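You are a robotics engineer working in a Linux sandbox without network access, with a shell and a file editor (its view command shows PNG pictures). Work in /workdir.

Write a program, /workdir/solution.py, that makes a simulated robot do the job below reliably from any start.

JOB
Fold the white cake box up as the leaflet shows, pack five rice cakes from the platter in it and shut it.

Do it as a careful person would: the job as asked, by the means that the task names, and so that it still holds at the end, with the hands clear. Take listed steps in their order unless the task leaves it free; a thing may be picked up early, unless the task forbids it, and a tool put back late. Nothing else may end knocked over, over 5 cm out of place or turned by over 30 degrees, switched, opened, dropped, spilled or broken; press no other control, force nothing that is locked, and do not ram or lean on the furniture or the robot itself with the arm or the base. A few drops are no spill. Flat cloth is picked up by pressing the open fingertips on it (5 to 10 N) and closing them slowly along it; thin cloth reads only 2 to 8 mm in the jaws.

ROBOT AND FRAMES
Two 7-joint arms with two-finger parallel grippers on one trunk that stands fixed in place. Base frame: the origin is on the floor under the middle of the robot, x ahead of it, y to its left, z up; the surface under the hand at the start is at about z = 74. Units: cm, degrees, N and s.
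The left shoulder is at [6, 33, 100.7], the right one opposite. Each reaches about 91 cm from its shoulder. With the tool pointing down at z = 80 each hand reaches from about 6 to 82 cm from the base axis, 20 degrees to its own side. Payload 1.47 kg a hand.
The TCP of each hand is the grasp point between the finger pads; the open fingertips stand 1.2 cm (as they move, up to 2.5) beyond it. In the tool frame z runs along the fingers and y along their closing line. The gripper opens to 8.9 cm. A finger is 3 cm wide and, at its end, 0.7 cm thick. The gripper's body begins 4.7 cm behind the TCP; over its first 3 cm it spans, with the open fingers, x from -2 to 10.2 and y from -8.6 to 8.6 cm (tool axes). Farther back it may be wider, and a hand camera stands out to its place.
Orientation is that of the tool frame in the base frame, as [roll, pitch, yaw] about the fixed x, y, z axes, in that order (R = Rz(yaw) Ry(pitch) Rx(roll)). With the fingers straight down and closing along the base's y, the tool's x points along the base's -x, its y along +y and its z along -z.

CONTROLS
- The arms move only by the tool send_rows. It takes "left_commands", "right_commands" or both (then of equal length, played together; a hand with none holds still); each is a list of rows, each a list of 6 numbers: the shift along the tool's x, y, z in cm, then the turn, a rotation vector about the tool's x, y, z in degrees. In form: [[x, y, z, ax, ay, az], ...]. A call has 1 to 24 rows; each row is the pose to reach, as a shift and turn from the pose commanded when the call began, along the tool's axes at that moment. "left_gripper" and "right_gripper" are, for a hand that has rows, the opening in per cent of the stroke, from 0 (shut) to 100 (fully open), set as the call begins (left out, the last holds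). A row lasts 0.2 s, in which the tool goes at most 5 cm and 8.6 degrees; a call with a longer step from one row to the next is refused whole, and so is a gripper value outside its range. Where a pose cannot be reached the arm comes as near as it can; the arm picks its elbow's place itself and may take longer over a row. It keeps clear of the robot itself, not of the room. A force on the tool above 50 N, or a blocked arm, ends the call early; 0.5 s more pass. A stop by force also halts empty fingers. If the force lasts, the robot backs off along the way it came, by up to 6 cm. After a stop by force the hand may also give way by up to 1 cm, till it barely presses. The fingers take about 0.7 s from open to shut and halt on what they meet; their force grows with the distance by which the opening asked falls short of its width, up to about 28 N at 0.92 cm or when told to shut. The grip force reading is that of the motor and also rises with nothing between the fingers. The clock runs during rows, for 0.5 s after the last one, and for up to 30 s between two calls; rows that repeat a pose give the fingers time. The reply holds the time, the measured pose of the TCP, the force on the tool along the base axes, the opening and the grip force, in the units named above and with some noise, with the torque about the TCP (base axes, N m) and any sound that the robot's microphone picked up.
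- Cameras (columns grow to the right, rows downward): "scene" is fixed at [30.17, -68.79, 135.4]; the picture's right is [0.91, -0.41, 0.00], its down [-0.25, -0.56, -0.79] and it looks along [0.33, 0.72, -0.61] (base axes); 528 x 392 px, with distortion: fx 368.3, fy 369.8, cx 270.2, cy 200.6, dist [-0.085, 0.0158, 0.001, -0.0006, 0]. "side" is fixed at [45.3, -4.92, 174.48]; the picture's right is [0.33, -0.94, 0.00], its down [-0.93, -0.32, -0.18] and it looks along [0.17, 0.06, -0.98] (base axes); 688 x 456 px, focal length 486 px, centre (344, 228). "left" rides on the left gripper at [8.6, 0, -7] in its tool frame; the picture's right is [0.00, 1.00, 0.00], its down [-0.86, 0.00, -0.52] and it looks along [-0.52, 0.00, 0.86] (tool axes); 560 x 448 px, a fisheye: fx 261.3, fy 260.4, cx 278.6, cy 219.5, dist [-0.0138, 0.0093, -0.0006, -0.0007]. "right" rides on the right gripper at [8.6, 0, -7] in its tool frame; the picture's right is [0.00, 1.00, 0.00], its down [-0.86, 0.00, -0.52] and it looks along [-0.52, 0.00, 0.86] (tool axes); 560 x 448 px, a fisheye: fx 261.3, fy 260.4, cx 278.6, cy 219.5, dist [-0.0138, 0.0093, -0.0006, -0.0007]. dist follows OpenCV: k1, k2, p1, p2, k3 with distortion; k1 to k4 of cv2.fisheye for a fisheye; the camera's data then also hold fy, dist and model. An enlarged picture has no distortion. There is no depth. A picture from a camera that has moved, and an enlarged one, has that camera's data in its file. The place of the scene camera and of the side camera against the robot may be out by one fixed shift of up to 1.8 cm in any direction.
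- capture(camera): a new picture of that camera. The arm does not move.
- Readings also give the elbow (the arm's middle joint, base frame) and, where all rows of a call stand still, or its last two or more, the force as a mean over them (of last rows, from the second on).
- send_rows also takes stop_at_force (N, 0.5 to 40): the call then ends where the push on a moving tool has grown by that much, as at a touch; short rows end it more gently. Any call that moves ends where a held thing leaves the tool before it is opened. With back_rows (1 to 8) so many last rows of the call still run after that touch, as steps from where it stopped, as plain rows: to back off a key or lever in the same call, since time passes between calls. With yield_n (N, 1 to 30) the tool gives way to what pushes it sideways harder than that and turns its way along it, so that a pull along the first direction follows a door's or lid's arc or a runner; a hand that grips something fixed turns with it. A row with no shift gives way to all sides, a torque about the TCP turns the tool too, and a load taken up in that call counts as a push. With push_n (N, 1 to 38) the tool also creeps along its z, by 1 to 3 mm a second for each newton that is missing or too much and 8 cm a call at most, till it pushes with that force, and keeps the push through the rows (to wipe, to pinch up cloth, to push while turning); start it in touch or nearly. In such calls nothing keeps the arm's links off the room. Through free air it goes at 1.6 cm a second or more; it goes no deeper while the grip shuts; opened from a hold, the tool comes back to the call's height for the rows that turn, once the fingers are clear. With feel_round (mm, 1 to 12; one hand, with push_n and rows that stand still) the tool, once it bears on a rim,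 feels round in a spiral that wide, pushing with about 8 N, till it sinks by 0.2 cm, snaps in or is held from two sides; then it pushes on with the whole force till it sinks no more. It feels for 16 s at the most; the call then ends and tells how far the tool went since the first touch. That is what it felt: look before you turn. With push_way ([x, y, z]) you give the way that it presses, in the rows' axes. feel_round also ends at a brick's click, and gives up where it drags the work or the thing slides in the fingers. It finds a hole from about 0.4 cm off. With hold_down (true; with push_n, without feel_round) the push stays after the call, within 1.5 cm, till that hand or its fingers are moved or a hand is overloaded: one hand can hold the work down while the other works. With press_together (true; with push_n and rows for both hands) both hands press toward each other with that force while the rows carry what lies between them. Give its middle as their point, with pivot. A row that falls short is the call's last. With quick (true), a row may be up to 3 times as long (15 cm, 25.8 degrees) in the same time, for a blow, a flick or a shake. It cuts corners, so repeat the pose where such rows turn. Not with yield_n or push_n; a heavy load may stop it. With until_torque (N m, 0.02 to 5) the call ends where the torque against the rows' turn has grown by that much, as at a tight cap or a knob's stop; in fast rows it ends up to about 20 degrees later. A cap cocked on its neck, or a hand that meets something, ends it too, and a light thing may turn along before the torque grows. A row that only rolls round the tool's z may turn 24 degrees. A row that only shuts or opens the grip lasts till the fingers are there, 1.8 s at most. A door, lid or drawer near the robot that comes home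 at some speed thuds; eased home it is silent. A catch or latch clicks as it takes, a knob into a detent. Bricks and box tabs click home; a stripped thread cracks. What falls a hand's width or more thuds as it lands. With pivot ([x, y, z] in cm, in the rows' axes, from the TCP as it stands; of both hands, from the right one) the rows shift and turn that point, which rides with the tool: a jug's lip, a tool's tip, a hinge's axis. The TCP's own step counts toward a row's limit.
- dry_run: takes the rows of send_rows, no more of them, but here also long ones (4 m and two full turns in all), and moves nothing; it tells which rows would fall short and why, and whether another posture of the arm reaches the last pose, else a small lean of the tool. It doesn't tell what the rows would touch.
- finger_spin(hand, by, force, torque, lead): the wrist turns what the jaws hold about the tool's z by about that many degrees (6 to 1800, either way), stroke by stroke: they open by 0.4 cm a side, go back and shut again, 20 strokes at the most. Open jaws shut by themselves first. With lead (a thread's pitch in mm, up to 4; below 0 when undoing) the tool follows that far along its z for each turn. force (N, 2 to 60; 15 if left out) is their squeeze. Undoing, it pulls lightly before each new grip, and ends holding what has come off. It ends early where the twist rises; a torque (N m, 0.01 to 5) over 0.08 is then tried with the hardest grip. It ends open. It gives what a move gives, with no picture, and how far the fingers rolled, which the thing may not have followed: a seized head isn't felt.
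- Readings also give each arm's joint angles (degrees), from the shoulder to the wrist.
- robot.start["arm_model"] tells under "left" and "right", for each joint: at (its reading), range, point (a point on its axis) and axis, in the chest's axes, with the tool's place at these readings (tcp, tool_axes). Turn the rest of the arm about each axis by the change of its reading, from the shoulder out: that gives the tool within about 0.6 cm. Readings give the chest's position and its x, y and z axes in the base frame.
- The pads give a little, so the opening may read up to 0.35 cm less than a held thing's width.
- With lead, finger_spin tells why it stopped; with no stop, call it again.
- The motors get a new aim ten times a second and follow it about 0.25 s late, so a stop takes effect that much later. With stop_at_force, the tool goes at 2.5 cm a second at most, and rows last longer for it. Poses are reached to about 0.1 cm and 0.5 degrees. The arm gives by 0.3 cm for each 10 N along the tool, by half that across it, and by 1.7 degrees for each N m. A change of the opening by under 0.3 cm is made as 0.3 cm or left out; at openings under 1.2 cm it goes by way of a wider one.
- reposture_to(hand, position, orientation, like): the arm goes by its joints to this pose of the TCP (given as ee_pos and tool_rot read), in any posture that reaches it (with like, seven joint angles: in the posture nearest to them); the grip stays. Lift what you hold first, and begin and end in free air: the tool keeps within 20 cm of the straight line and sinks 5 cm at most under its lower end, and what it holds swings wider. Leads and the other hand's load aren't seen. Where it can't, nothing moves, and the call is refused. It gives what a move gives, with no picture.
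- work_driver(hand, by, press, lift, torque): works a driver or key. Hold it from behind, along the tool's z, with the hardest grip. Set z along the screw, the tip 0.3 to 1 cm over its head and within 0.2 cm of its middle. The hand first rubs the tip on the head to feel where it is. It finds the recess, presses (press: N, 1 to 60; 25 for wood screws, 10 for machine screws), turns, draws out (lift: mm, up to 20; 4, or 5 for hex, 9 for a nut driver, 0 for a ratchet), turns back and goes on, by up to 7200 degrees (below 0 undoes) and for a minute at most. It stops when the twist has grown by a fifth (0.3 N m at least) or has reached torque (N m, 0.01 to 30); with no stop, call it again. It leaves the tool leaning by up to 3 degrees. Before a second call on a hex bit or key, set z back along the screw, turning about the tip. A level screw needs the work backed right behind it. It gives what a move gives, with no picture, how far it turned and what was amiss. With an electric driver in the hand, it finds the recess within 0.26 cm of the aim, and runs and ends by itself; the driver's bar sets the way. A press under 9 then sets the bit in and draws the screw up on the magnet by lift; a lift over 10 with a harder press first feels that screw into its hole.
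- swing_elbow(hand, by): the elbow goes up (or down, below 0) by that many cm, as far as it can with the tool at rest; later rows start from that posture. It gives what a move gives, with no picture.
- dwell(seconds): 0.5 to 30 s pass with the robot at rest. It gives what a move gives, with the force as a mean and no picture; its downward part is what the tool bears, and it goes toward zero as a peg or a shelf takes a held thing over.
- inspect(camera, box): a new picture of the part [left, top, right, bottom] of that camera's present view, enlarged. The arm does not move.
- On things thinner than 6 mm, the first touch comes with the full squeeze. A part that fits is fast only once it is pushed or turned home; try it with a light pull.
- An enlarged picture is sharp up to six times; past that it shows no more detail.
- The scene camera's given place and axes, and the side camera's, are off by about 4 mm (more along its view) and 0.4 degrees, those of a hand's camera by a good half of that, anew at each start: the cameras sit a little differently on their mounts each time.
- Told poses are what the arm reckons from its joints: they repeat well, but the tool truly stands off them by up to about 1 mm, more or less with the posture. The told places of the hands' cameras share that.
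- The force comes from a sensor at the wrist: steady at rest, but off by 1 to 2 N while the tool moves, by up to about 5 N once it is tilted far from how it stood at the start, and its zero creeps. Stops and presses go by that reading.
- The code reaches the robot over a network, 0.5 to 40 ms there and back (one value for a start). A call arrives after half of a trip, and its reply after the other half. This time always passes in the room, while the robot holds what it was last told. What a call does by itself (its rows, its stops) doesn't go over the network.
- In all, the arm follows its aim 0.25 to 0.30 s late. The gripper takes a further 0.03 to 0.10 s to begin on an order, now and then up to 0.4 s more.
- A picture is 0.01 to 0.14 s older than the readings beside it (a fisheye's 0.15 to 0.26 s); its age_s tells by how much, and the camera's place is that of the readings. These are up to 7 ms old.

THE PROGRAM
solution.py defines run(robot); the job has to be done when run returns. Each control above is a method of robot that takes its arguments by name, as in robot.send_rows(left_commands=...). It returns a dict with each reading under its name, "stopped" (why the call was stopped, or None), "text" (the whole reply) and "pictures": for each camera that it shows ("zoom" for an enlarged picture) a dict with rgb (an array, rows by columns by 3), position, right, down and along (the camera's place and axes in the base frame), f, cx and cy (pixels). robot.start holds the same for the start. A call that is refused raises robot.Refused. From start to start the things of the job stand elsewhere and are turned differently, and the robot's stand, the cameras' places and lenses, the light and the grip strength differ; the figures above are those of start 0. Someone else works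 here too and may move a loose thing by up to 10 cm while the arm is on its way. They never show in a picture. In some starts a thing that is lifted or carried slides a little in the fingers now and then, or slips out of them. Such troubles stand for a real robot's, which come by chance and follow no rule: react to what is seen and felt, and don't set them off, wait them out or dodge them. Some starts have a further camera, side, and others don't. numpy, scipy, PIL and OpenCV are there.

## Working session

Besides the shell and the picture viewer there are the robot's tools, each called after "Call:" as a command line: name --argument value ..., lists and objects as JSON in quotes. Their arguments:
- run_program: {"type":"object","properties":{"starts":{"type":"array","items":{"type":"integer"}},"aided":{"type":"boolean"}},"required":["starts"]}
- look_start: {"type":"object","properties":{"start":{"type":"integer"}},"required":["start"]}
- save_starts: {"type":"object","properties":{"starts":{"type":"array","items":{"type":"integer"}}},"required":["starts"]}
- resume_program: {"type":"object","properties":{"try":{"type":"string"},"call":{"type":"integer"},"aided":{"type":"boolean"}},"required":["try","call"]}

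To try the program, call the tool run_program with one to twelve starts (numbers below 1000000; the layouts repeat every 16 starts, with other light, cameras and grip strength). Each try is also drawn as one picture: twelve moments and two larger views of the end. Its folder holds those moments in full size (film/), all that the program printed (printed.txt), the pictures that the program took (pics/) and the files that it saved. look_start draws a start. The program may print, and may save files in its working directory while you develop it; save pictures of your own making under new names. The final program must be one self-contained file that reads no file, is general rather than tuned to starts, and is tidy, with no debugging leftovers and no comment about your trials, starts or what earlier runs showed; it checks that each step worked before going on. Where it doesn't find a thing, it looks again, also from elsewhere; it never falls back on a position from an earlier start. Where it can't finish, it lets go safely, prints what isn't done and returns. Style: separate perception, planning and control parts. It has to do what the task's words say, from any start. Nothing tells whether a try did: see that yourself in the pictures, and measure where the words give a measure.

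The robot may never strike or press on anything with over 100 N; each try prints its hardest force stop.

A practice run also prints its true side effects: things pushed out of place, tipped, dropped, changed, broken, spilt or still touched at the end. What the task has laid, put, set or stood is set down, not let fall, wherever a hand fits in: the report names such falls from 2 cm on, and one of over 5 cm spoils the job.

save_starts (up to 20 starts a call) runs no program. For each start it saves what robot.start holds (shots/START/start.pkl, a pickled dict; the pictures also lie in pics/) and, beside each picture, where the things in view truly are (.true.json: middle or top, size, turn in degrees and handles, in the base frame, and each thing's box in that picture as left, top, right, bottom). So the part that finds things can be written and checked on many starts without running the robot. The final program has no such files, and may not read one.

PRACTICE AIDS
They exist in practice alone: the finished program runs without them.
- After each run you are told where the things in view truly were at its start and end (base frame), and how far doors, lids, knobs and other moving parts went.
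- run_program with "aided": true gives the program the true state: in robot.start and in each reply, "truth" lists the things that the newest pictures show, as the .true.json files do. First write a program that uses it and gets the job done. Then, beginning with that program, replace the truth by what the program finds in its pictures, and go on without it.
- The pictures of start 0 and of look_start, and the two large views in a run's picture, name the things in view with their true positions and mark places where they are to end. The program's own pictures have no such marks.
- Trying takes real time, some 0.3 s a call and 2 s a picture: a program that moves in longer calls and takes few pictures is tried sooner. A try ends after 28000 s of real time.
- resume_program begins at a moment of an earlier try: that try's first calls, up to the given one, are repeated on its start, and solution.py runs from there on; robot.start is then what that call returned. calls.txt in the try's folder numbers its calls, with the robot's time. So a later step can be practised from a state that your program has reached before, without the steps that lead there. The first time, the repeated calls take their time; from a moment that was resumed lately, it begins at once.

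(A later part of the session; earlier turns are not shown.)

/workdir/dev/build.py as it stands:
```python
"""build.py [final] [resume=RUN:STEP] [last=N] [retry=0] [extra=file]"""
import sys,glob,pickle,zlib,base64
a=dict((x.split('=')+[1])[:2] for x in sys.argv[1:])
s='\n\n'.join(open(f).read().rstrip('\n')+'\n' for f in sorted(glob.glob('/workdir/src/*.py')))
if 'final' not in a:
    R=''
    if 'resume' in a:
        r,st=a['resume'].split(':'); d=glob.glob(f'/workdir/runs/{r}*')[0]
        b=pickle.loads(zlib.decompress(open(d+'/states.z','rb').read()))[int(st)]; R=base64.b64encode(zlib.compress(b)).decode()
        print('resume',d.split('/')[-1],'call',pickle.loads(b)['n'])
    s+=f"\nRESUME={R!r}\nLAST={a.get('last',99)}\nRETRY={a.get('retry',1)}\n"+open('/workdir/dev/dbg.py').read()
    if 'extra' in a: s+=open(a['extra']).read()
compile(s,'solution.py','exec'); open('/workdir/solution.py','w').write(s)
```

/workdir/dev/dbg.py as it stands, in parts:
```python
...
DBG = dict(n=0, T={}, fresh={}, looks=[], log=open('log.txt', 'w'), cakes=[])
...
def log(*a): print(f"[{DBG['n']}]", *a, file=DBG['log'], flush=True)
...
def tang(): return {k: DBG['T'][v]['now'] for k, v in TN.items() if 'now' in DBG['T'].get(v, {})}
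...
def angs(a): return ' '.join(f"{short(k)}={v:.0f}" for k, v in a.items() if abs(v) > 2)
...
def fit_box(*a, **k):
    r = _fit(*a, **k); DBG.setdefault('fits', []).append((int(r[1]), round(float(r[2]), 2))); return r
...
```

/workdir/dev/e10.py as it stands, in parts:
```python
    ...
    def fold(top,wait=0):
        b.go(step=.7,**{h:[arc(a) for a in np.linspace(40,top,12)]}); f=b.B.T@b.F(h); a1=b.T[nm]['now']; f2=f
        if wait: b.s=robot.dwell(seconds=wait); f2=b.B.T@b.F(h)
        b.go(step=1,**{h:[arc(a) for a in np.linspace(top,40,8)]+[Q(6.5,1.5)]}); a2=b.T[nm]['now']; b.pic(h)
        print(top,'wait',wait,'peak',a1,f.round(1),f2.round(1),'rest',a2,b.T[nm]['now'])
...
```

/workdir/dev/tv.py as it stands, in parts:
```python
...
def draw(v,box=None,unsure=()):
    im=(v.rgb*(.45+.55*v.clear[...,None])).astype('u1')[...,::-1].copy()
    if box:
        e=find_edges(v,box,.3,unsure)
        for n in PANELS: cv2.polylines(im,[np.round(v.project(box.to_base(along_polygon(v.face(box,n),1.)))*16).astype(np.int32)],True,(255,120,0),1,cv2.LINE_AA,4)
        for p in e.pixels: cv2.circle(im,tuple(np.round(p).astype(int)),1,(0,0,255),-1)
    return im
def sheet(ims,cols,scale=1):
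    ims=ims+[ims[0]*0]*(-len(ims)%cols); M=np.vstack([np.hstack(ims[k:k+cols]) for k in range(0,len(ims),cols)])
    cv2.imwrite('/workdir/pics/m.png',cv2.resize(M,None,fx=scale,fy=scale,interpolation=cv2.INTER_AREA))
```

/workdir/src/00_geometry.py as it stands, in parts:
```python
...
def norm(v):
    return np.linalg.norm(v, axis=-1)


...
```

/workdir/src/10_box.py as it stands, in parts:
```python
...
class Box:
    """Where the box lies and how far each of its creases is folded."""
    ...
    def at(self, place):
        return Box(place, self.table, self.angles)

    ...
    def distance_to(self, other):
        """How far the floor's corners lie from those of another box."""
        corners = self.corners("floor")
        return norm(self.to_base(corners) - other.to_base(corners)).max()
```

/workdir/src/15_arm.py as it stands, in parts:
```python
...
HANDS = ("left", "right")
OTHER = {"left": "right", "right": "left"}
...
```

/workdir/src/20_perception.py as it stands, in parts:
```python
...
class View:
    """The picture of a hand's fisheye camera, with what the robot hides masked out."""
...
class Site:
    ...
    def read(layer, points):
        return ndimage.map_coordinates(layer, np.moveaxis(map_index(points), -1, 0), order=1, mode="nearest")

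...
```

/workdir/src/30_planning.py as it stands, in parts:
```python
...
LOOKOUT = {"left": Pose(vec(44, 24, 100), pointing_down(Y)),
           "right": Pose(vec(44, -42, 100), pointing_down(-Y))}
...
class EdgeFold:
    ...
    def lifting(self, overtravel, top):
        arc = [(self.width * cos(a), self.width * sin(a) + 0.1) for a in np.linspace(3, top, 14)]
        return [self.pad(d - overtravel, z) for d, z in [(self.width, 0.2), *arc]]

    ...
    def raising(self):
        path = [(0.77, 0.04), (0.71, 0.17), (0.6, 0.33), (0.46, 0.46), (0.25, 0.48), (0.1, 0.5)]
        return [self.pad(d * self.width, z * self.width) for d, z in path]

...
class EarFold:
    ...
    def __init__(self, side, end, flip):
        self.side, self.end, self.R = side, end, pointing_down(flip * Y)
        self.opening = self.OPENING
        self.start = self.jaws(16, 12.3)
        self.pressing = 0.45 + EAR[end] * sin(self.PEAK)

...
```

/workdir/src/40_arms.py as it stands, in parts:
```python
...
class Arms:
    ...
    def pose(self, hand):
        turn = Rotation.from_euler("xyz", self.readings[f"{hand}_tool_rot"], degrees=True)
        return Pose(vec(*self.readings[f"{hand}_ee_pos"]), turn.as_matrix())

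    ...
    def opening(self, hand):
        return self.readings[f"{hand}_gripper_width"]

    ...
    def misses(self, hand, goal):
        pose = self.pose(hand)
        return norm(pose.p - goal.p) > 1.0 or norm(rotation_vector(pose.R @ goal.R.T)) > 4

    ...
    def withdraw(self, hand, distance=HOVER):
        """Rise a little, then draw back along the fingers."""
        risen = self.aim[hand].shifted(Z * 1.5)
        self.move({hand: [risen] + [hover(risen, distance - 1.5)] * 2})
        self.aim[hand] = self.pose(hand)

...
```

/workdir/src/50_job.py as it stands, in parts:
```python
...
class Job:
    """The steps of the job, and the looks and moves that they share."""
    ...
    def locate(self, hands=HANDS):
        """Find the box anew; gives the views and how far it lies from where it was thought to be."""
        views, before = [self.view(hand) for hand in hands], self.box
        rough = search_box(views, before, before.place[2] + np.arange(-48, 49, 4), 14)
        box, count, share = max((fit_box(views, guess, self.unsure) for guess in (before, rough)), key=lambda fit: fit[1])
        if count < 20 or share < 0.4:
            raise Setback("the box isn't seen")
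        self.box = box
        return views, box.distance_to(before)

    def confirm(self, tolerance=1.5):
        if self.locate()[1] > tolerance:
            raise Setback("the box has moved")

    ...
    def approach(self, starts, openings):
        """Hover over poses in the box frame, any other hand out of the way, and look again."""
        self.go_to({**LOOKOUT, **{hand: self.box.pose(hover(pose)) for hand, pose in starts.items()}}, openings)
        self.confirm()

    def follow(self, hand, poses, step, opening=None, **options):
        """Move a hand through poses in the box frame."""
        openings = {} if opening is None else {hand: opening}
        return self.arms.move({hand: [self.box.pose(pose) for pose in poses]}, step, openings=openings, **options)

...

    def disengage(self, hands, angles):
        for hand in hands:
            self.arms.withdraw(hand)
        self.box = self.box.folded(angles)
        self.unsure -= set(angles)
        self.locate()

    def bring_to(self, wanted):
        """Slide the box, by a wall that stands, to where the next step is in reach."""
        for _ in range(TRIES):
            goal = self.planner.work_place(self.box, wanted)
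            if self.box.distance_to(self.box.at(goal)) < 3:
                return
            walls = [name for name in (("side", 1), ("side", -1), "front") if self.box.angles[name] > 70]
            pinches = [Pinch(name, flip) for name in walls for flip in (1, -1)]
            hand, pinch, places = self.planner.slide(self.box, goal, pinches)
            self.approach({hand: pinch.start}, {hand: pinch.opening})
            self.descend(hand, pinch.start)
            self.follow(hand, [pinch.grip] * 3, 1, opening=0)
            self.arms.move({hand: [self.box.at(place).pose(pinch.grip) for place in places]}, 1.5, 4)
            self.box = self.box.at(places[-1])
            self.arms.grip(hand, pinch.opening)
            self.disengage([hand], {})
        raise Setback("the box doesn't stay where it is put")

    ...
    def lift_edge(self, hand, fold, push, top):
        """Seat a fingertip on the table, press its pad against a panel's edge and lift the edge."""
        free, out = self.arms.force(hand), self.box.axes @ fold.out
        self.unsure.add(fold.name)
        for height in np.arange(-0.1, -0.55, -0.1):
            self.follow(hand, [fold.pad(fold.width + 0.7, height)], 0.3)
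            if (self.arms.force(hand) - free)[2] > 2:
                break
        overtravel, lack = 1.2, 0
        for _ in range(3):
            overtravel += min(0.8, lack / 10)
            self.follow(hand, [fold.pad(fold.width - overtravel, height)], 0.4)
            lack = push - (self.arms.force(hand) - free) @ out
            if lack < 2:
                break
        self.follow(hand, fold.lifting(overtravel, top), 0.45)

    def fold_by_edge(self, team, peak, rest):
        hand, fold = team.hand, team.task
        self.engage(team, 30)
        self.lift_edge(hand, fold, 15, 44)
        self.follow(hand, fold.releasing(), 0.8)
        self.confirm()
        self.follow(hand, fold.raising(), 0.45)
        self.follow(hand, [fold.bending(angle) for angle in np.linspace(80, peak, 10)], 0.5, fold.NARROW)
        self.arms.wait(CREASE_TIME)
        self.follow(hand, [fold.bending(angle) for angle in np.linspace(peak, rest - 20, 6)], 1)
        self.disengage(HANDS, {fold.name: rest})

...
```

```bash
cd /workdir; cat >> dev/tv.py <<'E'
from PIL import Image
def looks(run):
    d=glob.glob(f'/workdir/runs/{run}*')[0]; L=pickle.load(open(d+'/looks.pkl','rb'))
    fs={}
    for f in sorted(glob.glob(d+'/pics/*_left.json')+glob.glob(d+'/pics/*_right.json')):
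        j=json.load(open(f)); fs.setdefault(tuple(np.round(j['position'],1)),[]).append((f,j))
    allf=[x for v in fs.values() for x in v]; used=set()
    for l in L:
        c=sorted([(round(float(norm(np.array(j['position'])-l['pic']['position'])),1),f in used,f) for f,j in allf if f.endswith(l['hand']+'.json')],key=lambda x:(x[0]>.1,x[1],x[2]))
        l['file']=c[0][2][:-4]+'png'; used.add(c[0][2]); l['run']=run
    return L
def view(l,mount=None): return View(l['hand'],{**l['pic'],'rgb':np.array(Image.open(l['file']).convert('RGB'))},l['spheres'],l['mount'] if mount is None else mount)
def belief(l): return Box(l['place'],l['table'],l['angles'])
def text(im,t): cv2.putText(im,t,(4,16),0,.55,(0,255,255),1,cv2.LINE_AA); return im
E
cat > dev/show.py <<'E'
exec(open('/workdir/dev/tv.py').read())
L=looks(sys.argv[1]); a=sys.argv[2]
L=eval('L['+a+']') if ':' in a else [l for l in L if l['n'] in eval('['+a+']')]
ims=[]
for l in L:
    v=view(l); b=belief(l) if l['place'] is not None else None
    if b:
        f,c,s=fit_box([v],b,l['unsure']); 
    ims.append(text(draw(v,b and f,l['unsure']),f"{l['n']} {l['hand']}"+(f" {c} {s:.2f}" if b else '')))
sheet(ims,int(sys.argv[3]) if len(sys.argv)>3 else 2,float(sys.argv[4]) if len(sys.argv)>4 else 1)
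E
grep -E "look|===|team|route|!!" runs/043*/log.txt | cut -c1-200; python3 dev/show.py 043 -4:
```

```text
[0] === step 0 find the box
[10] === done 0 err [-0.  -0.2 -0.6] true [56.7, -8.0, 74.1] -169.0 tilt 0  clicks 0
[10] === step 1 fold up a side wall
[10]   team right ('side', 1) 1.0
[10]   team right ('side', -1) 0.3
[10]   route gap 9.4 [('left', 13), ('right', 21)]
[16]   look moved 0.13 [(713, 0.59), (326, 0.89), (322, 0.87)] [ 56.8   -8.21 190.55] err [ 0.1 -0.2 -0.5] true [56.7, -8.0, 74.1] -169.0 tilt 0 
[21]   look moved 0.31 [(225, 0.83), (225, 0.83)] [ 57.04  -8.27 190.25] err [ 0.  -0.1 -0.8] true [57.0, -8.2, 74.1] -169.0 tilt 0 
[33]   look moved 0.55 [(139, 0.85), (39, 0.28)] [ 57.58  -8.26 190.33] err [0.1 0.  0.3] true [57.5, -8.3, 74.1] -170.0 tilt 0 s+=20
[41]   look moved 0.58 [(259, 0.73), (261, 0.74)] [ 57.09  -8.04 190.55] err [ 0.1 -0.2 -0.4] true [57.0, -7.8, 74.2] -169.0 tilt 0 s+=80
[41] === done 1 err [ 0.1 -0.2 -0.4] true [57.0, -7.8, 74.2] -169.0 tilt 0 s+=80 clicks 0
[41] === step 2 fold up a side wall
[41]   route gap 4.3 [('left', 14), ('right', 2)]
[46]   look moved 0.10 [(205, 0.81), (205, 0.81)] [ 57.04  -8.03 190.36] err [ 0.  -0.2 -0.6] true [57.0, -7.8, 74.2] -169.0 tilt 0 s+=80
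[55]   look moved 0.11 [(150, 0.8), (150, 0.81)] [ 46.92 -12.02 164.89] err [ 0.  -0.1 -0.1] true [46.9, -11.9, 74.2] 165.0 tilt 0 s+=81
[55]   team right ('side', -1) 2.8
[55]   route gap 2.4 [('right', 24), ('left', 35)]
[62]   look moved 0.09 [(215, 0.56), (217, 0.57)] [ 46.83 -12.   164.88] err [-0.1 -0.1 -0.1] true [46.9, -11.9, 74.2] 165.0 tilt 0 s+=81
[67]   look moved 0.14 [(117, 0.56), (116, 0.56)] [ 46.95 -11.96 164.84] err [-0.   0.  -0.2] true [47.0, -12.0, 74.1] 165.0 tilt 0 s+=81
    self.fold_by_edge(max(teams, key=lambda team: team.margin), 143, 81)
```

View /workdir/pics/m.png

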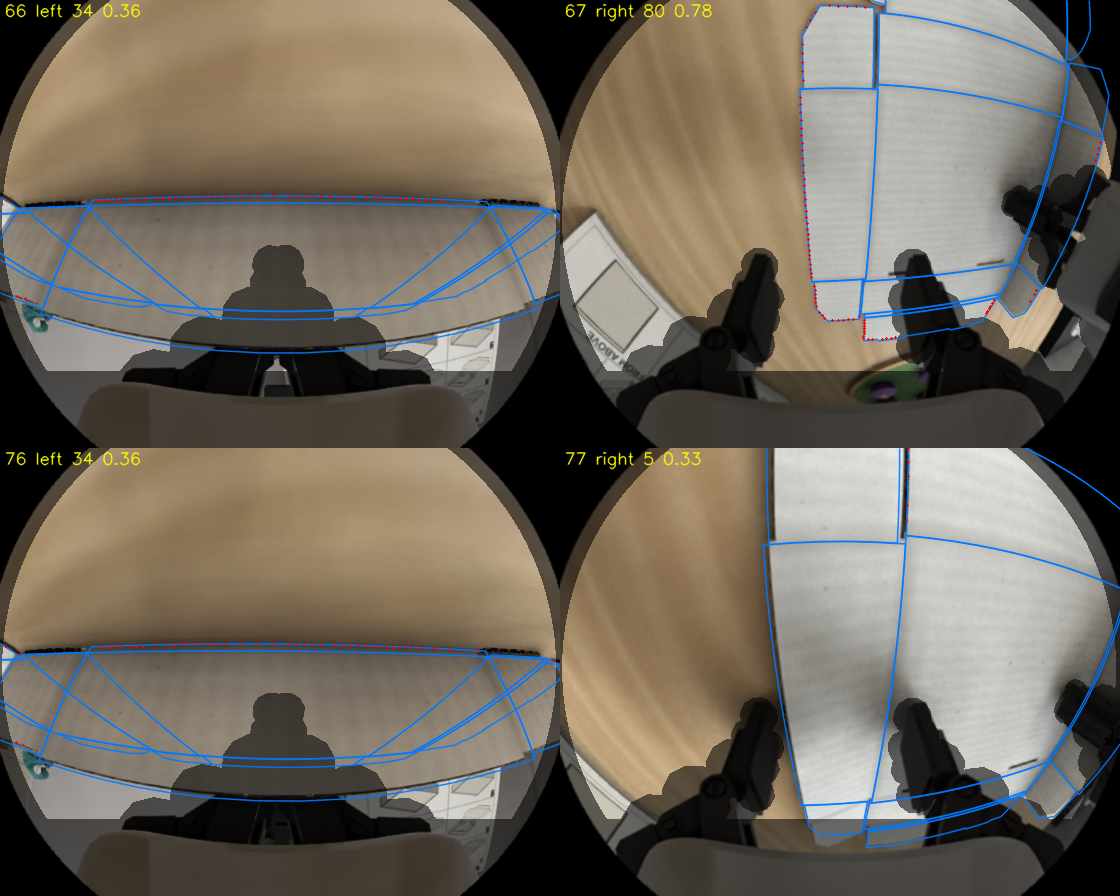

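```bash
cd /workdir; python3 - <<'E'
p='/workdir/src/50_job.py'; s=open(p).read()
s=s.replace('''            if lack < 2:
                break
        self.follow(hand, fold.lifting(overtravel, top), 0.45)
''','''            if lack < 2:
                break
        give = (self.arms.pose(hand).p - self.arms.aim[hand].p) @ out + (self.arms.opening(hand) - fold.WIDE) / 2
        self.follow(hand, fold.lifting(overtravel, top), 0.45)
        if lack < push / 2:
            self.box = self.box.at(self.box.place + 0.75 * (give - overtravel) * out)
''')
s=s.replace('''        self.confirm()
        self.follow(hand, fold.raising(), 0.45)''','''        self.follow(hand, fold.raising(), 0.45)''')
s=s.replace("share < 0.4","share < 0.3")
open(p,'w').write(s)
E
python3 dev/build.py resume=043:2
```

```text
resume 043_start7 call 41
```

Call:
resume_program --try "043_start7" --call 41 --aided true

```text
start 7: the program ran to its end; ended at 243 s after 74 calls; force stops 0; side effects: cake box is still touched; cake box left front ear is still touched; picture: runs/044_start7/film.png
truly, at the start (base frame, cm): white cake box middle [56.7, -8.0, 74.1], turned -169.0 degrees; rice cake middle [51.6, 15.8, 76.1], turned -143.0 degrees; white cake box inside top [56.7, -8.1, 74.3], turned -169.0 degrees; rice cake middle [47.1, 22.6, 76.1], turned 150.0 degrees; rice cake middle [52.2, 28.9, 76.1], turned 83.0 degrees; rice cake middle [59.8, 26.1, 76.1], turned 16.0 degrees; rice cake middle [59.4, 18.0, 76.1], turned -76.0 degrees; platter middle [54.0, 22.3, 74.5], turned -164.0 degrees; white cake box right side middle [45.8, -10.0, 74.1], turned to -0.0 degrees (shut 90.0, open 0.0); white cake box right front ear middle [43.8, 0.6, 74.1], turned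 to -0.0 degrees (shut 90.0, open 0.0); white cake box inner wall middle [53.7, 7.8, 74.1], turned to -0.0 degrees (shut 90.0, open 0.0); white cake box right back ear middle [47.8, -20.3, 74.1], turned to 0.0 degrees (shut 90.0, open 0.0); white cake box wall top middle [54.2, 5.1, 74.1], turned to -0.0 degrees (shut 90.0, open 0.0); white cake box front wall middle [54.7, 2.4, 74.1], turned to -0.0 degrees (shut 90.0, open 0.0); white cake box back wall middle [58.6, -18.4, 74.1], turned to -0.0 degrees (shut 90.0, open 0.0); white cake box right lid wing middle [50.7, -30.4, 74.1], turned to 0.0 degrees (shut 90.0, open 0.0)
truly, at the end (base frame, cm): white cake box middle [47.3, -12.4, 74.1], turned 165.0 degrees; rice cake middle [51.6, 15.8, 76.1], turned -143.0 degrees; white cake box inside top [47.3, -12.5, 74.3], turned 165.0 degrees; rice cake middle [47.1, 22.6, 76.1], turned 150.0 degrees; rice cake middle [52.2, 28.9, 76.1], turned 83.0 degrees; rice cake middle [59.8, 26.1, 76.1], turned 16.0 degrees; rice cake middle [59.4, 18.0, 76.1], turned -76.0 degrees; white cake box back wall middle [44.5, -22.6, 74.1], turned to 0.1 degrees (shut 90.0, open 0.0); white cake box left front ear middle [59.1, -4.4, 76.5], turned to 2.0 degrees (shut 90.0, open 0.0); white cake box right back ear middle [35.8, -20.2, 76.5], turned to -0.9 degrees (shut 90.0, open 0.0); white cake box right side middle [38.6, -10.0, 76.5], turned to 80.8 degrees (shut 90.0, open 0.0); white cake box left back ear middle [53.7, -25.0, 76.4], turned to -1.1 degrees (shut 90.0, open 0.0); white cake box left side middle [56.4, -14.8, 76.4], turned to 72.4 degrees (shut 90.0, open 0.0); white cake box right front ear middle [43.5, -3.1, 77.0], turned to 86.7 degrees (shut 90.0, open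 0.0); white cake box wall top middle [50.8, 0.5, 74.2], turned to -0.0 degrees (shut 90.0, open 0.0); white cake box front wall middle [50.1, -2.2, 74.2], turned to 0.1 degrees (shut 90.0, open 0.0)
truly, parts that move: white cake box right side turns from 90 (shut) to 0 (open) degrees: -0 at the start, -0 to 136.4 on the way, 80.8 at the end; white cake box right front ear turns from 90 (shut) to 0 (open) degrees: -0 at the start, -3.9 to 147.5 on the way, 86.7 at the end; white cake box inner wall turns from 90 (shut) to 0 (open) degrees: -0 at the start, -0 to -0 on the way, -0 at the end; white cake box right back ear turns from 90 (shut) to 0 (open) degrees: 0 at the start, -3.9 to 0.1 on the way, -0.9 at the end; white cake box wall top turns from 90 (shut) to 0 (open) degrees: -0 at the start, -0 to -0 on the way, -0 at the end; white cake box front wall turns from 90 (shut) to 0 (open) degrees: -0 at the start, -0 to 0.1 on the way, 0.1 at the end; white cake box back wall turns from 90 (shut) to 0 (open) degrees: -0 at the start, -0.2 to 0.2 on the way, 0.1 at the end; white cake box right lid wing turns from 90 (shut) to 0 (open) degrees: 0 at the start, 0 to 0 on the way, 0 at the end
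step 4 fold in an ear call 115 Setback('a finger met something on its way')
calls 115 real 87 s clicks 0 s+=81 e+-=87 s-=72
```

```bash
cd /workdir; sed -n '/^\[62\]/,/^\[8[2-4]\]/p;' runs/044*/log.txt | cut -c1-170 | head -34; echo; grep -E "^\[(9[0-9]|1[01][0-9])\]" runs/044*/log.txt | cut -c1-170; sed -n '/^\[2[4-9]\]/p;/^\[3[0-9]\]/p' runs/043*/log.txt | cut -c1-150
```

```text
[62]   look moved 0.10 [(242, 0.63), (240, 0.63)] [ 46.79 -11.98 164.96] err [-0.1 -0.2 -0. ] true [46.9, -11.8, 74.2] 165.0 tilt 0 s+=81
[63]     descend<engage l p[ 7.98 -0.    9.84] F[-0.3 -0.1  0.4] w0.0/19.9 
[64]     feel<descend l p[ 4.74 -0.    3.57] F[-0.3  0.1  0.2] w0.0/18.9 
[65]     press<engage l p[4.64 0.08 2.93] F[ 7.6 -8.3 30.6] w0.0/21.6 
[67]   look moved 0.18 [(128, 0.62), (129, 0.63)] [ 46.93 -11.93 164.82] err [-0.1  0.1 -0.2] true [47.0, -12.0, 74.1] 165.0 tilt 0 s+=81
[68]     descend<engage r p[-11.91   0.01  10.11] F[-0.5 -0.2  0.3] w6.01/0.0 
[69]     feel<descend r p[-11.41   0.03   3.16] F[-0.2  0.   0. ] w6.01/0.1 
[70]     lift_edge<fold_by_edge r p[-11.32  -0.02   2.25] F[-0.2 -0.1  0. ] w6.01/0.0 
[71]     lift_edge<fold_by_edge r p[-11.35   0.03   2.15] F[ 0.2 -1.3  2.6] w6.01/0.1 
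[72]     lift_edge<fold_by_edge r p[-10.49   0.28   2.47] F[-17.3  -0.5   0. ] w6.32/8.9 
[73]     lift_edge<fold_by_edge r p[-8.64  0.29  5.96] F[-7.8  1.4  3.4] w6.16/4.2 
[74]     fold_by_edge<fold_side r p[-11.22   0.05   2.48] F[-0.1  0.2  0. ] w6.01/0.0 
[75]     fold_by_edge<fold_side r p[-6.61  0.04  4.84] F[-4.  -0.2  1.8] w6.08/2.8 
[76]     fold_by_edge<fold_side r p[-4.89  0.08  5.43] F[-2.9  1.1  4.5] w2.52/0.8 
[77]     wait<fold_by_edge l p[4.7  0.38 2.96] F[ 5.8 -4.6 28.5] w0.0/22.6 r p[-4.87  0.09  5.38] F[-3.1  0.9  4.2] w2.52/1.1 
[78]     fold_by_edge<fold_side r p[-9.65  0.08  6.04] F[-0.3  0.   0.1] w2.48/0.1 
[79]     withdraw<disengage l p[7.45 0.06 7.57] F[-0.4 -0.2  0.2] w0.0/19.7 
[80]     withdraw<disengage r p[-10.06   0.05  13.03] F[-0.2 -0.1  0.1] w2.48/0.1 
[82]   look moved 0.38 [(230, 0.56), (234, 0.57)] [ 47.01 -12.22 164.4 ] err [ 0.1 -0.1 -0.6] true [46.9, -12.1, 74.2] 165.0 tilt 0 s+=81 s-=80

[90]     feel<descend r p[0.79 6.46 3.26] F[-0.1 -0.   0.2] w0.0/22.8 
[91]     press<engage r p[0.72 6.51 2.43] F[ 6.6  4.  19.6] w0.0/22.8 
[93]   look moved 0.18 [(100, 0.56), (100, 0.56)] [ 46.91 -12.42 164.62] err [-0.1 -0.3 -0.4] true [47.0, -12.1, 74.1] 165.0 tilt 0 s+=81 s-=80
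[94]     descend<engage l p[ 13.92 -12.26  11.34] F[-0.4 -0.   0. ] w4.2/0.0 
[95]     feel<descend l p[ 13.93 -12.3    4.38] F[-0.5 -0.2 -0.1] w4.2/0.0 
[96]     fold_ear<_run_code l p[ 6.83 -3.54  4.44] F[ 0.1 -0.4 -0.1] w4.24/1.0 
[97]     fold_ear<_run_code l p[ 7.   -3.51  4.52] F[-0.6  0.2  0.4] w3.6/0.7 
[98]     wait<fold_ear l p[ 7.03 -3.52  4.49] F[-0.5 -0.2  0.1] w3.6/0.4 r p[0.41 6.49 2.44] F[ 3.6  1.5 18.6] w0.0/22.8 
[99]     withdraw<disengage l p[ 7.09 -3.49 11.47] F[-0.3 -0.2 -0.1] w3.56/0.0 
[100]     withdraw<disengage r p[-1.14  8.35  7.93] F[-0.3  0.  -0.1] w0.0/22.0 
[102]   look moved 0.27 [(189, 0.67), (190, 0.67)] [ 47.16 -12.47 164.54] err [-0.  -0.4 -0.5] true [47.2, -12.1, 74.1] 165.0 tilt 0 s+=81 e+-=87 s-=80
[102] === done 3 err [-0.  -0.4 -0.5] true [47.2, -12.1, 74.1] 165.0 tilt 0 s+=81 e+-=87 s-=80 clicks 0
[102] === step 4 fold in an ear
[102]   team right  2.1
[102]   route gap 3.3 [('right', 13), ('left', 25), ('right', 15)]
[103]     travel<go_to r p[-4.93 29.31 25.83] F[-0.2 -0.1  0.1] w4.2/0.1 
[104]     travel<go_to l p[3.78 5.09 9.42] F[-0.6 -0.2  0.3] w0.0/23.0 
[105]     travel<go_to l p[3.65 5.44 9.39] F[-0.6  0.2  0.1] w0.0/22.4 
[106]     travel<go_to r p[-13.76 -12.4   11.43] F[-0.5 -0.2  0.1] w4.2/0.0 
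[108]   look moved 0.41 [(115, 0.51), (98, 0.44)] [ 46.93 -12.15 164.52] err [-0.3 -0.  -0.5] true [47.2, -12.1, 74.1] 165.0 tilt 0 s+=81 e+-=87 s-=80
[109]     descend<engage l p[3.74 5.56 9.31] F[-0.5  0.1  0.2] w0.0/22.2 
[110]     feel<descend l p[0.55 5.51 3.16] F[-0.4 -0.4  0.2] w0.0/22.3 
[111]     press<engage l p[0.45 5.66 2.37] F[ 4.7 -5.1 19.1] w0.0/22.8 
[113]   look moved 0.70 [(97, 0.58), (98, 0.58)] [ 46.41 -12.18 165.45] err [-0.9  0.1  0.4] true [47.3, -12.3, 74.1] 165.0 tilt 0 s+=81 e+-=87 s-=80
[114]     descend<engage r p[-13.87 -12.29  11.44] F[-0.4  0.1  0.3] w4.2/0.1 
[115]     feel<descend r p[-14.47 -12.41   5.81] F[-0.5 -0.3  0.5] w4.2/0.1 !! stopped in row 15 (right hand): the force on the tool changed by as much as was asked; the 
[115] Traceback (most recent call last):
[24]     lift_edge<fold_by_edge r p[11.37 -0.    2.26] F[-0.1  0.  -0.1] w6.01/0.1 
[25]     lift_edge<fold_by_edge r p[11.39 -0.04  2.21] F[-0.1  0.   0.1] w6.01/0.0 
[26]     lift_edge<fold_by_edge r p[11.38 -0.02  2.18] F[ 0.2 -0.3  0.8] w6.01/0.1 
[27]     lift_edge<fold_by_edge r p[11.35 -0.06  2.17] F[-0.2  0.2  3.3] w6.01/0.8 
[28]     lift_edge<fold_by_edge r p[10.09 -0.14  2.05] F[12.5  1.6  9.1] w6.28/7.6 
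[29]     lift_edge<fold_by_edge r p[ 9.95 -0.13  2.04] F[14.5  1.   9.4] w6.32/9.1 
[30]     lift_edge<fold_by_edge r p[ 8.3  -0.06  5.67] F[8.1 0.7 2.8] w6.16/4.3 
[31]     fold_by_edge<fold_side r p[11.28 -0.08  2.59] F[-0.2 -0.1 -0.1] w6.01/0.0 
[33]   look moved 0.55 [(139, 0.85), (39, 0.28)] [ 57.58  -8.26 190.33] err [0.1 0.  0.3] true [57.5, -8.3, 74.1] -170.0 tilt 0 s+=20
[34]     fold_by_edge<fold_side r p[ 6.47 -0.09  4.81] F[3.8 0.1 1.6] w6.08/2.5 
[35]     fold_by_edge<fold_side r p[ 4.67 -0.06  5.4 ] F[4.9 0.7 3.6] w2.56/2.6 
[36]     wait<fold_by_edge l p[-4.44 -0.    2.77] F[-0.2 -3.4 29. ] w0.0/19.4 r p[ 4.64 -0.07  5.37] F[4.2 0.7 3. ] w2.56/2.3 
[37]     fold_by_edge<fold_side r p[9.58 0.03 5.99] F[-0.1  0.   0. ] w2.48/0.1 
[38]     withdraw<disengage l p[-5.37 -2.29  6.74] F[-0.4  0.2 -0.5] w0.0/19.4 
[39]     withdraw<disengage r p[ 9.95 -0.02 12.98] F[-0.1 -0.1  0.1] w2.48/0.1 
```

```bash
cd /workdir; python3 dev/show.py 044 101,102,107,108,112,113 3
```

```text
(no output)
```

View /workdir/pics/m.png

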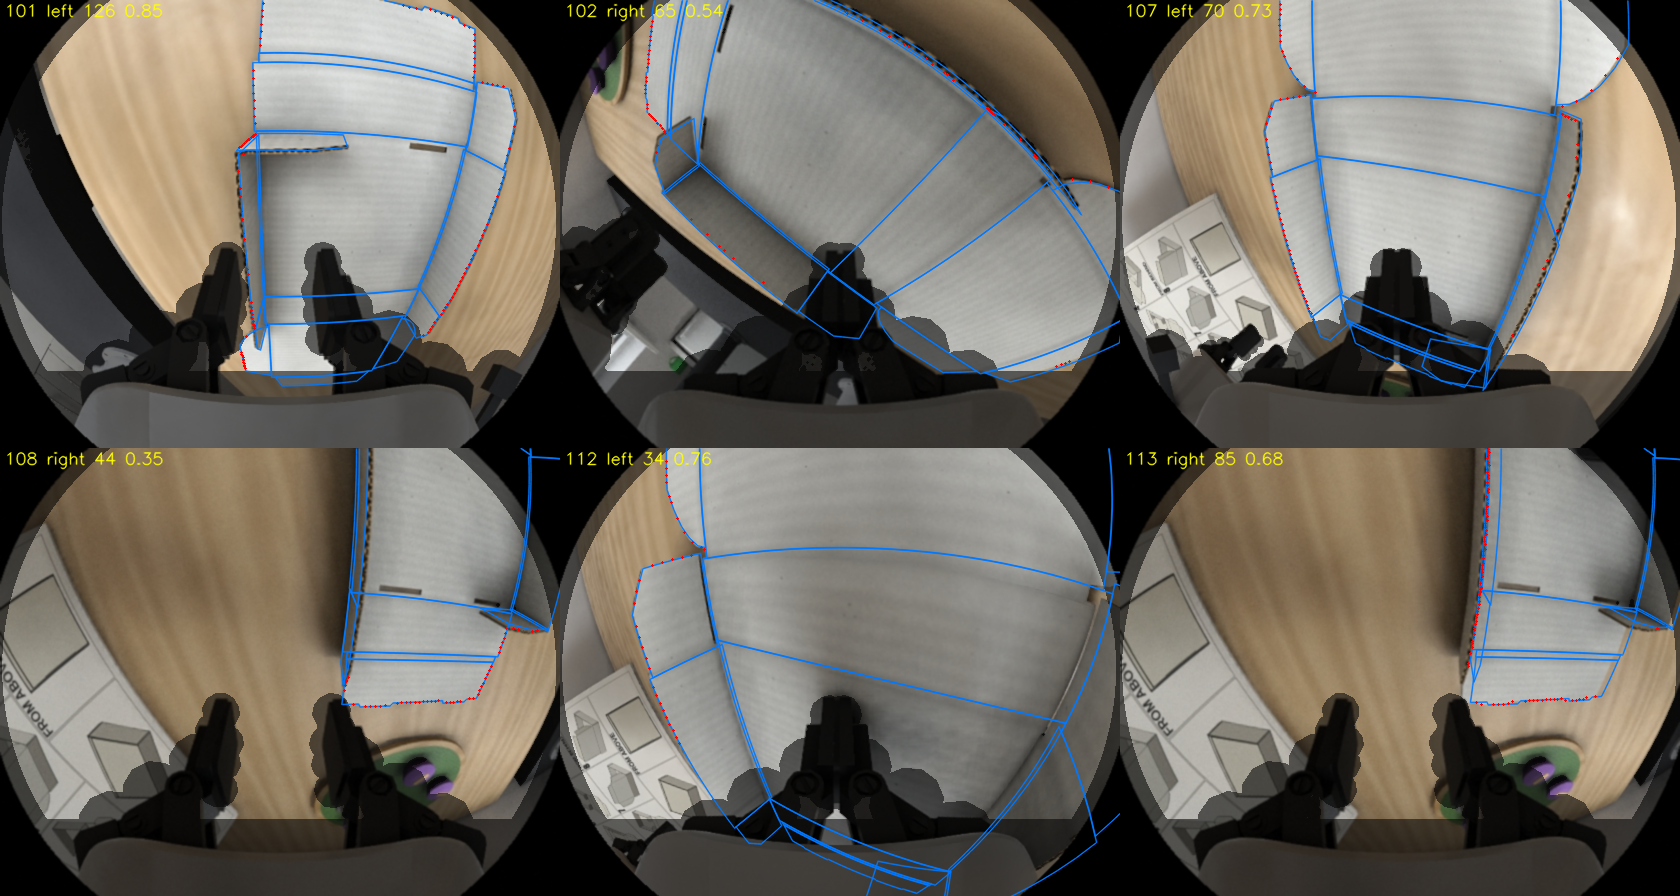

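```bash
cd /workdir; cat > dev/truth.py <<'E'

def locate(self, hands=HANDS):
    views, before = [self.view(hand) for hand in hands], self.box
    t = DBG['T']['box']; true = before.at([*t['centre'][:2], t['yaw']])
    box = fit_box(views, true, self.unsure, (0.4, 0.3))[0]; DBG.pop('fits', 0)
    d = box.place - true.place
    self.box = true.at(true.place + np.clip(d, (-.1, -.1, -.5), (.1, .1, .5)))
    log('  look', d, self.box.place, angs(tang()))
    return views, self.box.distance_to(before)
Job.locate = locate
E
sed -i 's/self.start = self.jaws(16, 12.3)/self.start = self.jaws(17.2, 12.3)/' src/30_planning.py; python3 dev/build.py resume=044:4 extra=dev/truth.py
```

```text
resume 044_start7 call 102
```

Call:
resume_program --try "044_start7" --call 102 --aided true

```text
start 7: the program ran to its end; ended at 272 s after 26 calls; force stops 0; side effects: none; picture: runs/045_start7/film.png
truly, at the start (base frame, cm): white cake box middle [56.7, -8.0, 74.1], turned -169.0 degrees; rice cake middle [51.6, 15.8, 76.1], turned -143.0 degrees; white cake box inside top [56.7, -8.1, 74.3], turned -169.0 degrees; rice cake middle [47.1, 22.6, 76.1], turned 150.0 degrees; rice cake middle [52.2, 28.9, 76.1], turned 83.0 degrees; rice cake middle [59.8, 26.1, 76.1], turned 16.0 degrees; rice cake middle [59.4, 18.0, 76.1], turned -76.0 degrees; platter middle [54.0, 22.3, 74.5], turned -164.0 degrees; white cake box right side middle [45.8, -10.0, 74.1], turned to -0.0 degrees (shut 90.0, open 0.0); white cake box right front ear middle [43.8, 0.6, 74.1], turned to -0.0 degrees (shut 90.0, open 0.0); white cake box inner wall middle [53.7, 7.8, 74.1], turned to -0.0 degrees (shut 90.0, open 0.0); white cake box right back ear middle [47.8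, -20.3, 74.1], turned to 0.0 degrees (shut 90.0, open 0.0); white cake box wall top middle [54.2, 5.1, 74.1], turned to -0.0 degrees (shut 90.0, open 0.0); white cake box front wall middle [54.7, 2.4, 74.1], turned to -0.0 degrees (shut 90.0, open 0.0); white cake box back wall middle [58.6, -18.4, 74.1], turned to -0.0 degrees (shut 90.0, open 0.0); white cake box right lid wing middle [50.7, -30.4, 74.1], turned to 0.0 degrees (shut 90.0, open 0.0)
truly, at the end (base frame, cm): white cake box middle [44.6, -21.6, 74.2], turned 155.0 degrees; rice cake middle [51.6, 15.8, 76.1], turned -143.0 degrees; white cake box inside top [44.5, -21.7, 74.3], turned 155.0 degrees; rice cake middle [47.1, 22.6, 76.1], turned 150.0 degrees; rice cake middle [52.2, 28.9, 76.1], turned 83.0 degrees; white cake box inner wall middle [51.3, -7.0, 74.2], turned to 0.0 degrees (shut 90.0, open 0.0); white cake box wall top middle [50.2, -9.5, 74.2], turned to 0.0 degrees (shut 90.0, open 0.0); white cake box right side middle [36.4, -17.8, 76.5], turned to 80.2 degrees (shut 90.0, open 0.0); white cake box right back ear middle [32.0, -27.3, 76.5], turned to -0.9 degrees (shut 90.0, open 0.0); white cake box front wall middle [49.0, -12.0, 74.2], turned to 0.1 degrees (shut 90.0, open 0.0); white cake box right front ear middle [42.3, -11.7, 77.0], turned to 86.4 degrees (shut 90.0, open 0.0); white cake box left front ear middle [54.0, -17.0, 77.4], turned to 85.2 degrees (shut 90.0, open 0.0); white cake box back wall middle [40.2, -31.2, 74.2], turned to -0.3 degrees (shut 90.0, open 0.0); white cake box right lid wing middle [26.7, -36.4, 74.2], turned to 0.2 degrees (shut 90.0, open 0.0); white cake box left side middle [53.2, -25.5, 76.5], turned to 71.3 degrees (shut 90.0, open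 0.0); white cake box lid middle [36.0, -40.3, 74.1], turned to 0.3 degrees (shut 90.0, open 0.0)
truly, parts that move: white cake box right side turns from 90 (shut) to 0 (open) degrees: -0 at the start, -0 to 89.7 on the way, 80.2 at the end; white cake box right front ear turns from 90 (shut) to 0 (open) degrees: -0 at the start, -1 to 147.5 on the way, 86.4 at the end; white cake box inner wall turns from 90 (shut) to 0 (open) degrees: -0 at the start, -0 to -0 on the way, 0 at the end; white cake box right back ear turns from 90 (shut) to 0 (open) degrees: 0 at the start, -1 to 0 on the way, -0.9 at the end; white cake box wall top turns from 90 (shut) to 0 (open) degrees: -0 at the start, -0 to -0 on the way, 0 at the end; white cake box front wall turns from 90 (shut) to 0 (open) degrees: -0 at the start, -0 to 0.1 on the way, 0.1 at the end; white cake box back wall turns from 90 (shut) to 0 (open) degrees: -0 at the start, -0.3 to 0.2 on the way, -0.3 at the end; white cake box right lid wing turns from 90 (shut) to 0 (open) degrees: 0 at the start, 0 to 0.2 on the way, 0.2 at the end
step 5 fold in an ear call 128 Setback('the box has moved')
calls 128 real 31 s clicks 0 s+=80 e+-=86 s-=71 e--=85
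```

```bash
cd /workdir; head -36 runs/045*/log.txt | cut -c1-170; cat runs/045*/calls.txt | tail -8
```

```text
[102] === step 4 fold in an ear
[102]   team right  2.1
[102]   route gap 3.3 [('right', 13), ('left', 25), ('right', 16)]
[103]     travel<go_to r p[-4.87 29.34 25.82] F[-0.3  0.   0. ] w4.2/0.0 
[104]     travel<go_to l p[3.88 5.09 9.49] F[-0.6 -0.2  0.2] w0.0/22.4 
[105]     travel<go_to l p[3.75 5.46 9.36] F[-0.4 -0.3  0.6] w0.0/22.2 
[106]     travel<go_to r p[-15.11 -12.29  11.3 ] F[-0.4 -0.2  0.1] w4.2/0.1 
[108]   look [-0.15 -0.16 -0.36] [ 47.1  -12.2  164.64] s+=81 e+-=87 s-=80
[109]     descend<engage l p[3.68 5.46 9.4 ] F[-0.5 -0.4  0.2] w0.0/22.6 
[110]     feel<descend l p[0.56 5.55 3.16] F[-0.4 -0.2  0.3] w0.0/22.5 
[111]     press<engage l p[0.42 5.74 2.37] F[ 4.3 -4.1 18. ] w0.0/22.7 
[113]   look [-0.18 -0.08 -0.73] [ 47.2  -12.38 164.5 ] s+=81 e+-=87 s-=80
[114]     descend<engage r p[-15.01 -12.31  11.4 ] F[-0.3  0.1  0. ] w4.2/0.1 
[115]     feel<descend r p[-14.99 -12.26   4.44] F[-0.3 -0.2  0.2] w4.2/0.0 
[116]     fold_ear<_run_code r p[-6.71 -3.53  4.48] F[-2.1 -2.   0.1] w4.28/1.3 
[117]     fold_ear<_run_code r p[-6.98 -3.45  4.44] F[-1.5  1.3  0.6] w3.72/1.6 
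[118]     wait<fold_ear l p[0.48 5.75 2.37] F[ 3.1 -2.1 19.1] w0.0/21.8 r p[-7.01 -3.53  4.49] F[-1.8  1.3  0. ] w3.72/1.6 
[119]     withdraw<disengage l p[3.26 5.34 7.27] F[-0.4 -0.   0.2] w0.0/22.9 
[120]     withdraw<disengage r p[-6.99 -3.53 11.54] F[-0.3 -0.4 -0.2] w3.68/0.2 
[122]   look [ 0.37 -0.17 -0.37] [ 47.6  -12.3  163.63] s+=81 e+-=87 s-=74 e--=146
[122] === done 4 err [ 0.1 -0.1 -0.4] true [47.5, -12.2, 78.6] 164.0 tilt 16 s+=81 e+-=87 s-=74 e--=146 clicks 0
[122] === step 5 fold in an ear
[122]   team right  3.2
[122]   route gap 2.6 [('right', 12), ('left', 10), ('right', 11)]
[123]     travel<go_to r p[-4.85 29.54 25.78] F[-0.5 -0.1  0.1] w4.16/0.0 
[125]     travel<go_to l p[-0.   -9.14  9.33] F[-0.5 -0.4 -0.6] w0.0/22.8 
[126]     travel<go_to r p[15.15 12.27 11.35] F[-0.3 -0.1  0.3] w4.16/0.0 
[128]   look [ 0.21 -0.23  0.02] [ 44.7  -21.7  155.02] s+=80 e+-=86 s-=71 e--=85
[128] Traceback (most recent call last):
  File "solution.py", line 1483, in run
    else: step()
          ~~~~^^
  File "solution.py", line 1282, in fold_ear
    self.engage(team, 20)
    ~~~~~~~~~~~^^^^^^^^^^
  File "solution.py", line 1204, in engage
121 260.0 s capture
122 260.0 s capture
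123 263.6 s send_rows
124 264.6 s swing_elbow
125 269.4 s send_rows
126 272.3 s send_rows
127 272.4 s capture
128 272.4 s capture
```

```bash
cd /workdir; python3 - <<'E'
p='/workdir/src/50_job.py'; s=open(p).read()
s=s.replace('''    def disengage(self, hands, angles):
        for hand in hands:
            self.arms.withdraw(hand)
''','''    def disengage(self, hand, angles):
        """Take the working hand away, then the one that holds the box."""
        self.arms.withdraw(hand)
        if self.arms.misses(OTHER[hand], LOOKOUT[OTHER[hand]]):
            self.arms.withdraw(OTHER[hand])
''')
s=s.replace("self.disengage([hand], {})","self.disengage(hand, {})").replace("self.disengage(HANDS,","self.disengage(hand,")
open(p,'w').write(s)
E
python3 dev/build.py resume=044:4 extra=dev/truth.py
```

```text
resume 044_start7 call 102
```

Call:
resume_program --try "044_start7" --call 102 --aided true

```text
start 7: the program ran to its end; ended at 663 s after 233 calls; force stops 0; side effects: cake platter was pushed out of place; picture: runs/046_start7/film.png
truly, at the start (base frame, cm): white cake box middle [56.7, -8.0, 74.1], turned -169.0 degrees; rice cake middle [51.6, 15.8, 76.1], turned -143.0 degrees; white cake box inside top [56.7, -8.1, 74.3], turned -169.0 degrees; rice cake middle [47.1, 22.6, 76.1], turned 150.0 degrees; rice cake middle [52.2, 28.9, 76.1], turned 83.0 degrees; rice cake middle [59.8, 26.1, 76.1], turned 16.0 degrees; rice cake middle [59.4, 18.0, 76.1], turned -76.0 degrees; platter middle [54.0, 22.3, 74.5], turned -164.0 degrees; white cake box right side middle [45.8, -10.0, 74.1], turned to -0.0 degrees (shut 90.0, open 0.0); white cake box right front ear middle [43.8, 0.6, 74.1], turned to -0.0 degrees (shut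 90.0, open 0.0); white cake box inner wall middle [53.7, 7.8, 74.1], turned to -0.0 degrees (shut 90.0, open 0.0); white cake box right back ear middle [47.8, -20.3, 74.1], turned to 0.0 degrees (shut 90.0, open 0.0); white cake box wall top middle [54.2, 5.1, 74.1], turned to -0.0 degrees (shut 90.0, open 0.0); white cake box front wall middle [54.7, 2.4, 74.1], turned to -0.0 degrees (shut 90.0, open 0.0); white cake box back wall middle [58.6, -18.4, 74.1], turned to -0.0 degrees (shut 90.0, open 0.0); white cake box right lid wing middle [50.7, -30.4, 74.1], turned to 0.0 degrees (shut 90.0, open 0.0)
truly, at the end (base frame, cm): white cake box middle [51.5, 9.9, 74.1], turned 165.0 degrees; rice cake middle [55.6, 32.4, 76.1], turned -148.0 degrees; white cake box inside top [51.4, 9.7, 74.3], turned 165.0 degrees; rice cake middle [51.8, 39.5, 76.1], turned 146.0 degrees; rice cake middle [57.4, 45.3, 76.1], turned 78.0 degrees; rice cake middle [64.6, 41.7, 76.1], turned 11.0 degrees; rice cake middle [63.5, 33.7, 76.1], turned -81.0 degrees; platter middle [58.6, 38.6, 74.5], turned -169.0 degrees; white cake box inner wall middle [55.6, 25.3, 74.5], turned to 0.7 degrees (shut 90.0, open 0.0); white cake box wall top middle [54.9, 22.7, 74.2], turned to 5.9 degrees (shut 90.0, open 0.0); white cake box right front ear middle [47.6, 19.2, 77.0], turned to 86.0 degrees (shut 90.0, open 0.0); white cake box front wall middle [54.2, 20.1, 74.2], turned to 0.2 degrees (shut 90.0, open 0.0); white cake box left front ear middle [59.5, 16.1, 77.0], turned to 84.2 degrees (shut 90.0, open 0.0); white cake box right side middle [42.7, 12.2, 76.5], turned to 80.8 degrees (shut 90.0, open 0.0); white cake box lid flap middle [44.1, -17.6, 79.7], turned to 64.2 degrees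 (shut 90.0, open 0.0); white cake box left side middle [60.2, 7.5, 76.5], turned to 80.3 degrees (shut 90.0, open 0.0)
truly, parts that move: white cake box right side turns from 90 (shut) to 0 (open) degrees: -0 at the start, -0 to 90.2 on the way, 80.8 at the end; white cake box right front ear turns from 90 (shut) to 0 (open) degrees: -0 at the start, -0 to 86.7 on the way, 86 at the end; white cake box inner wall turns from 90 (shut) to 0 (open) degrees: -0 at the start, -1.6 to 0.7 on the way, 0.7 at the end; white cake box right back ear turns from 90 (shut) to 0 (open) degrees: 0 at the start, -0.9 to 147.5 on the way, 87.2 at the end; white cake box wall top turns from 90 (shut) to 0 (open) degrees: -0 at the start, -0 to 5.9 on the way, 5.9 at the end; white cake box front wall turns from 90 (shut) to 0 (open) degrees: -0 at the start, -0.1 to 6.2 on the way, 0.2 at the end; white cake box back wall turns from 90 (shut) to 0 (open) degrees: -0 at the start, -0.4 to 32 on the way, 9.5 at the end; white cake box right lid wing turns from 90 (shut) to 0 (open) degrees: 0 at the start, 0 to 146.3 on the way, 86.6 at the end
step 13 pack a cake call 335 Setback('the cake has moved')
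calls 335 real 256 s clicks 0 top=6 back=10 flap=64 s+=81 w+=87 e++=87 e+-=86 s-=80 w-=89 e-+=87 e--=84
```

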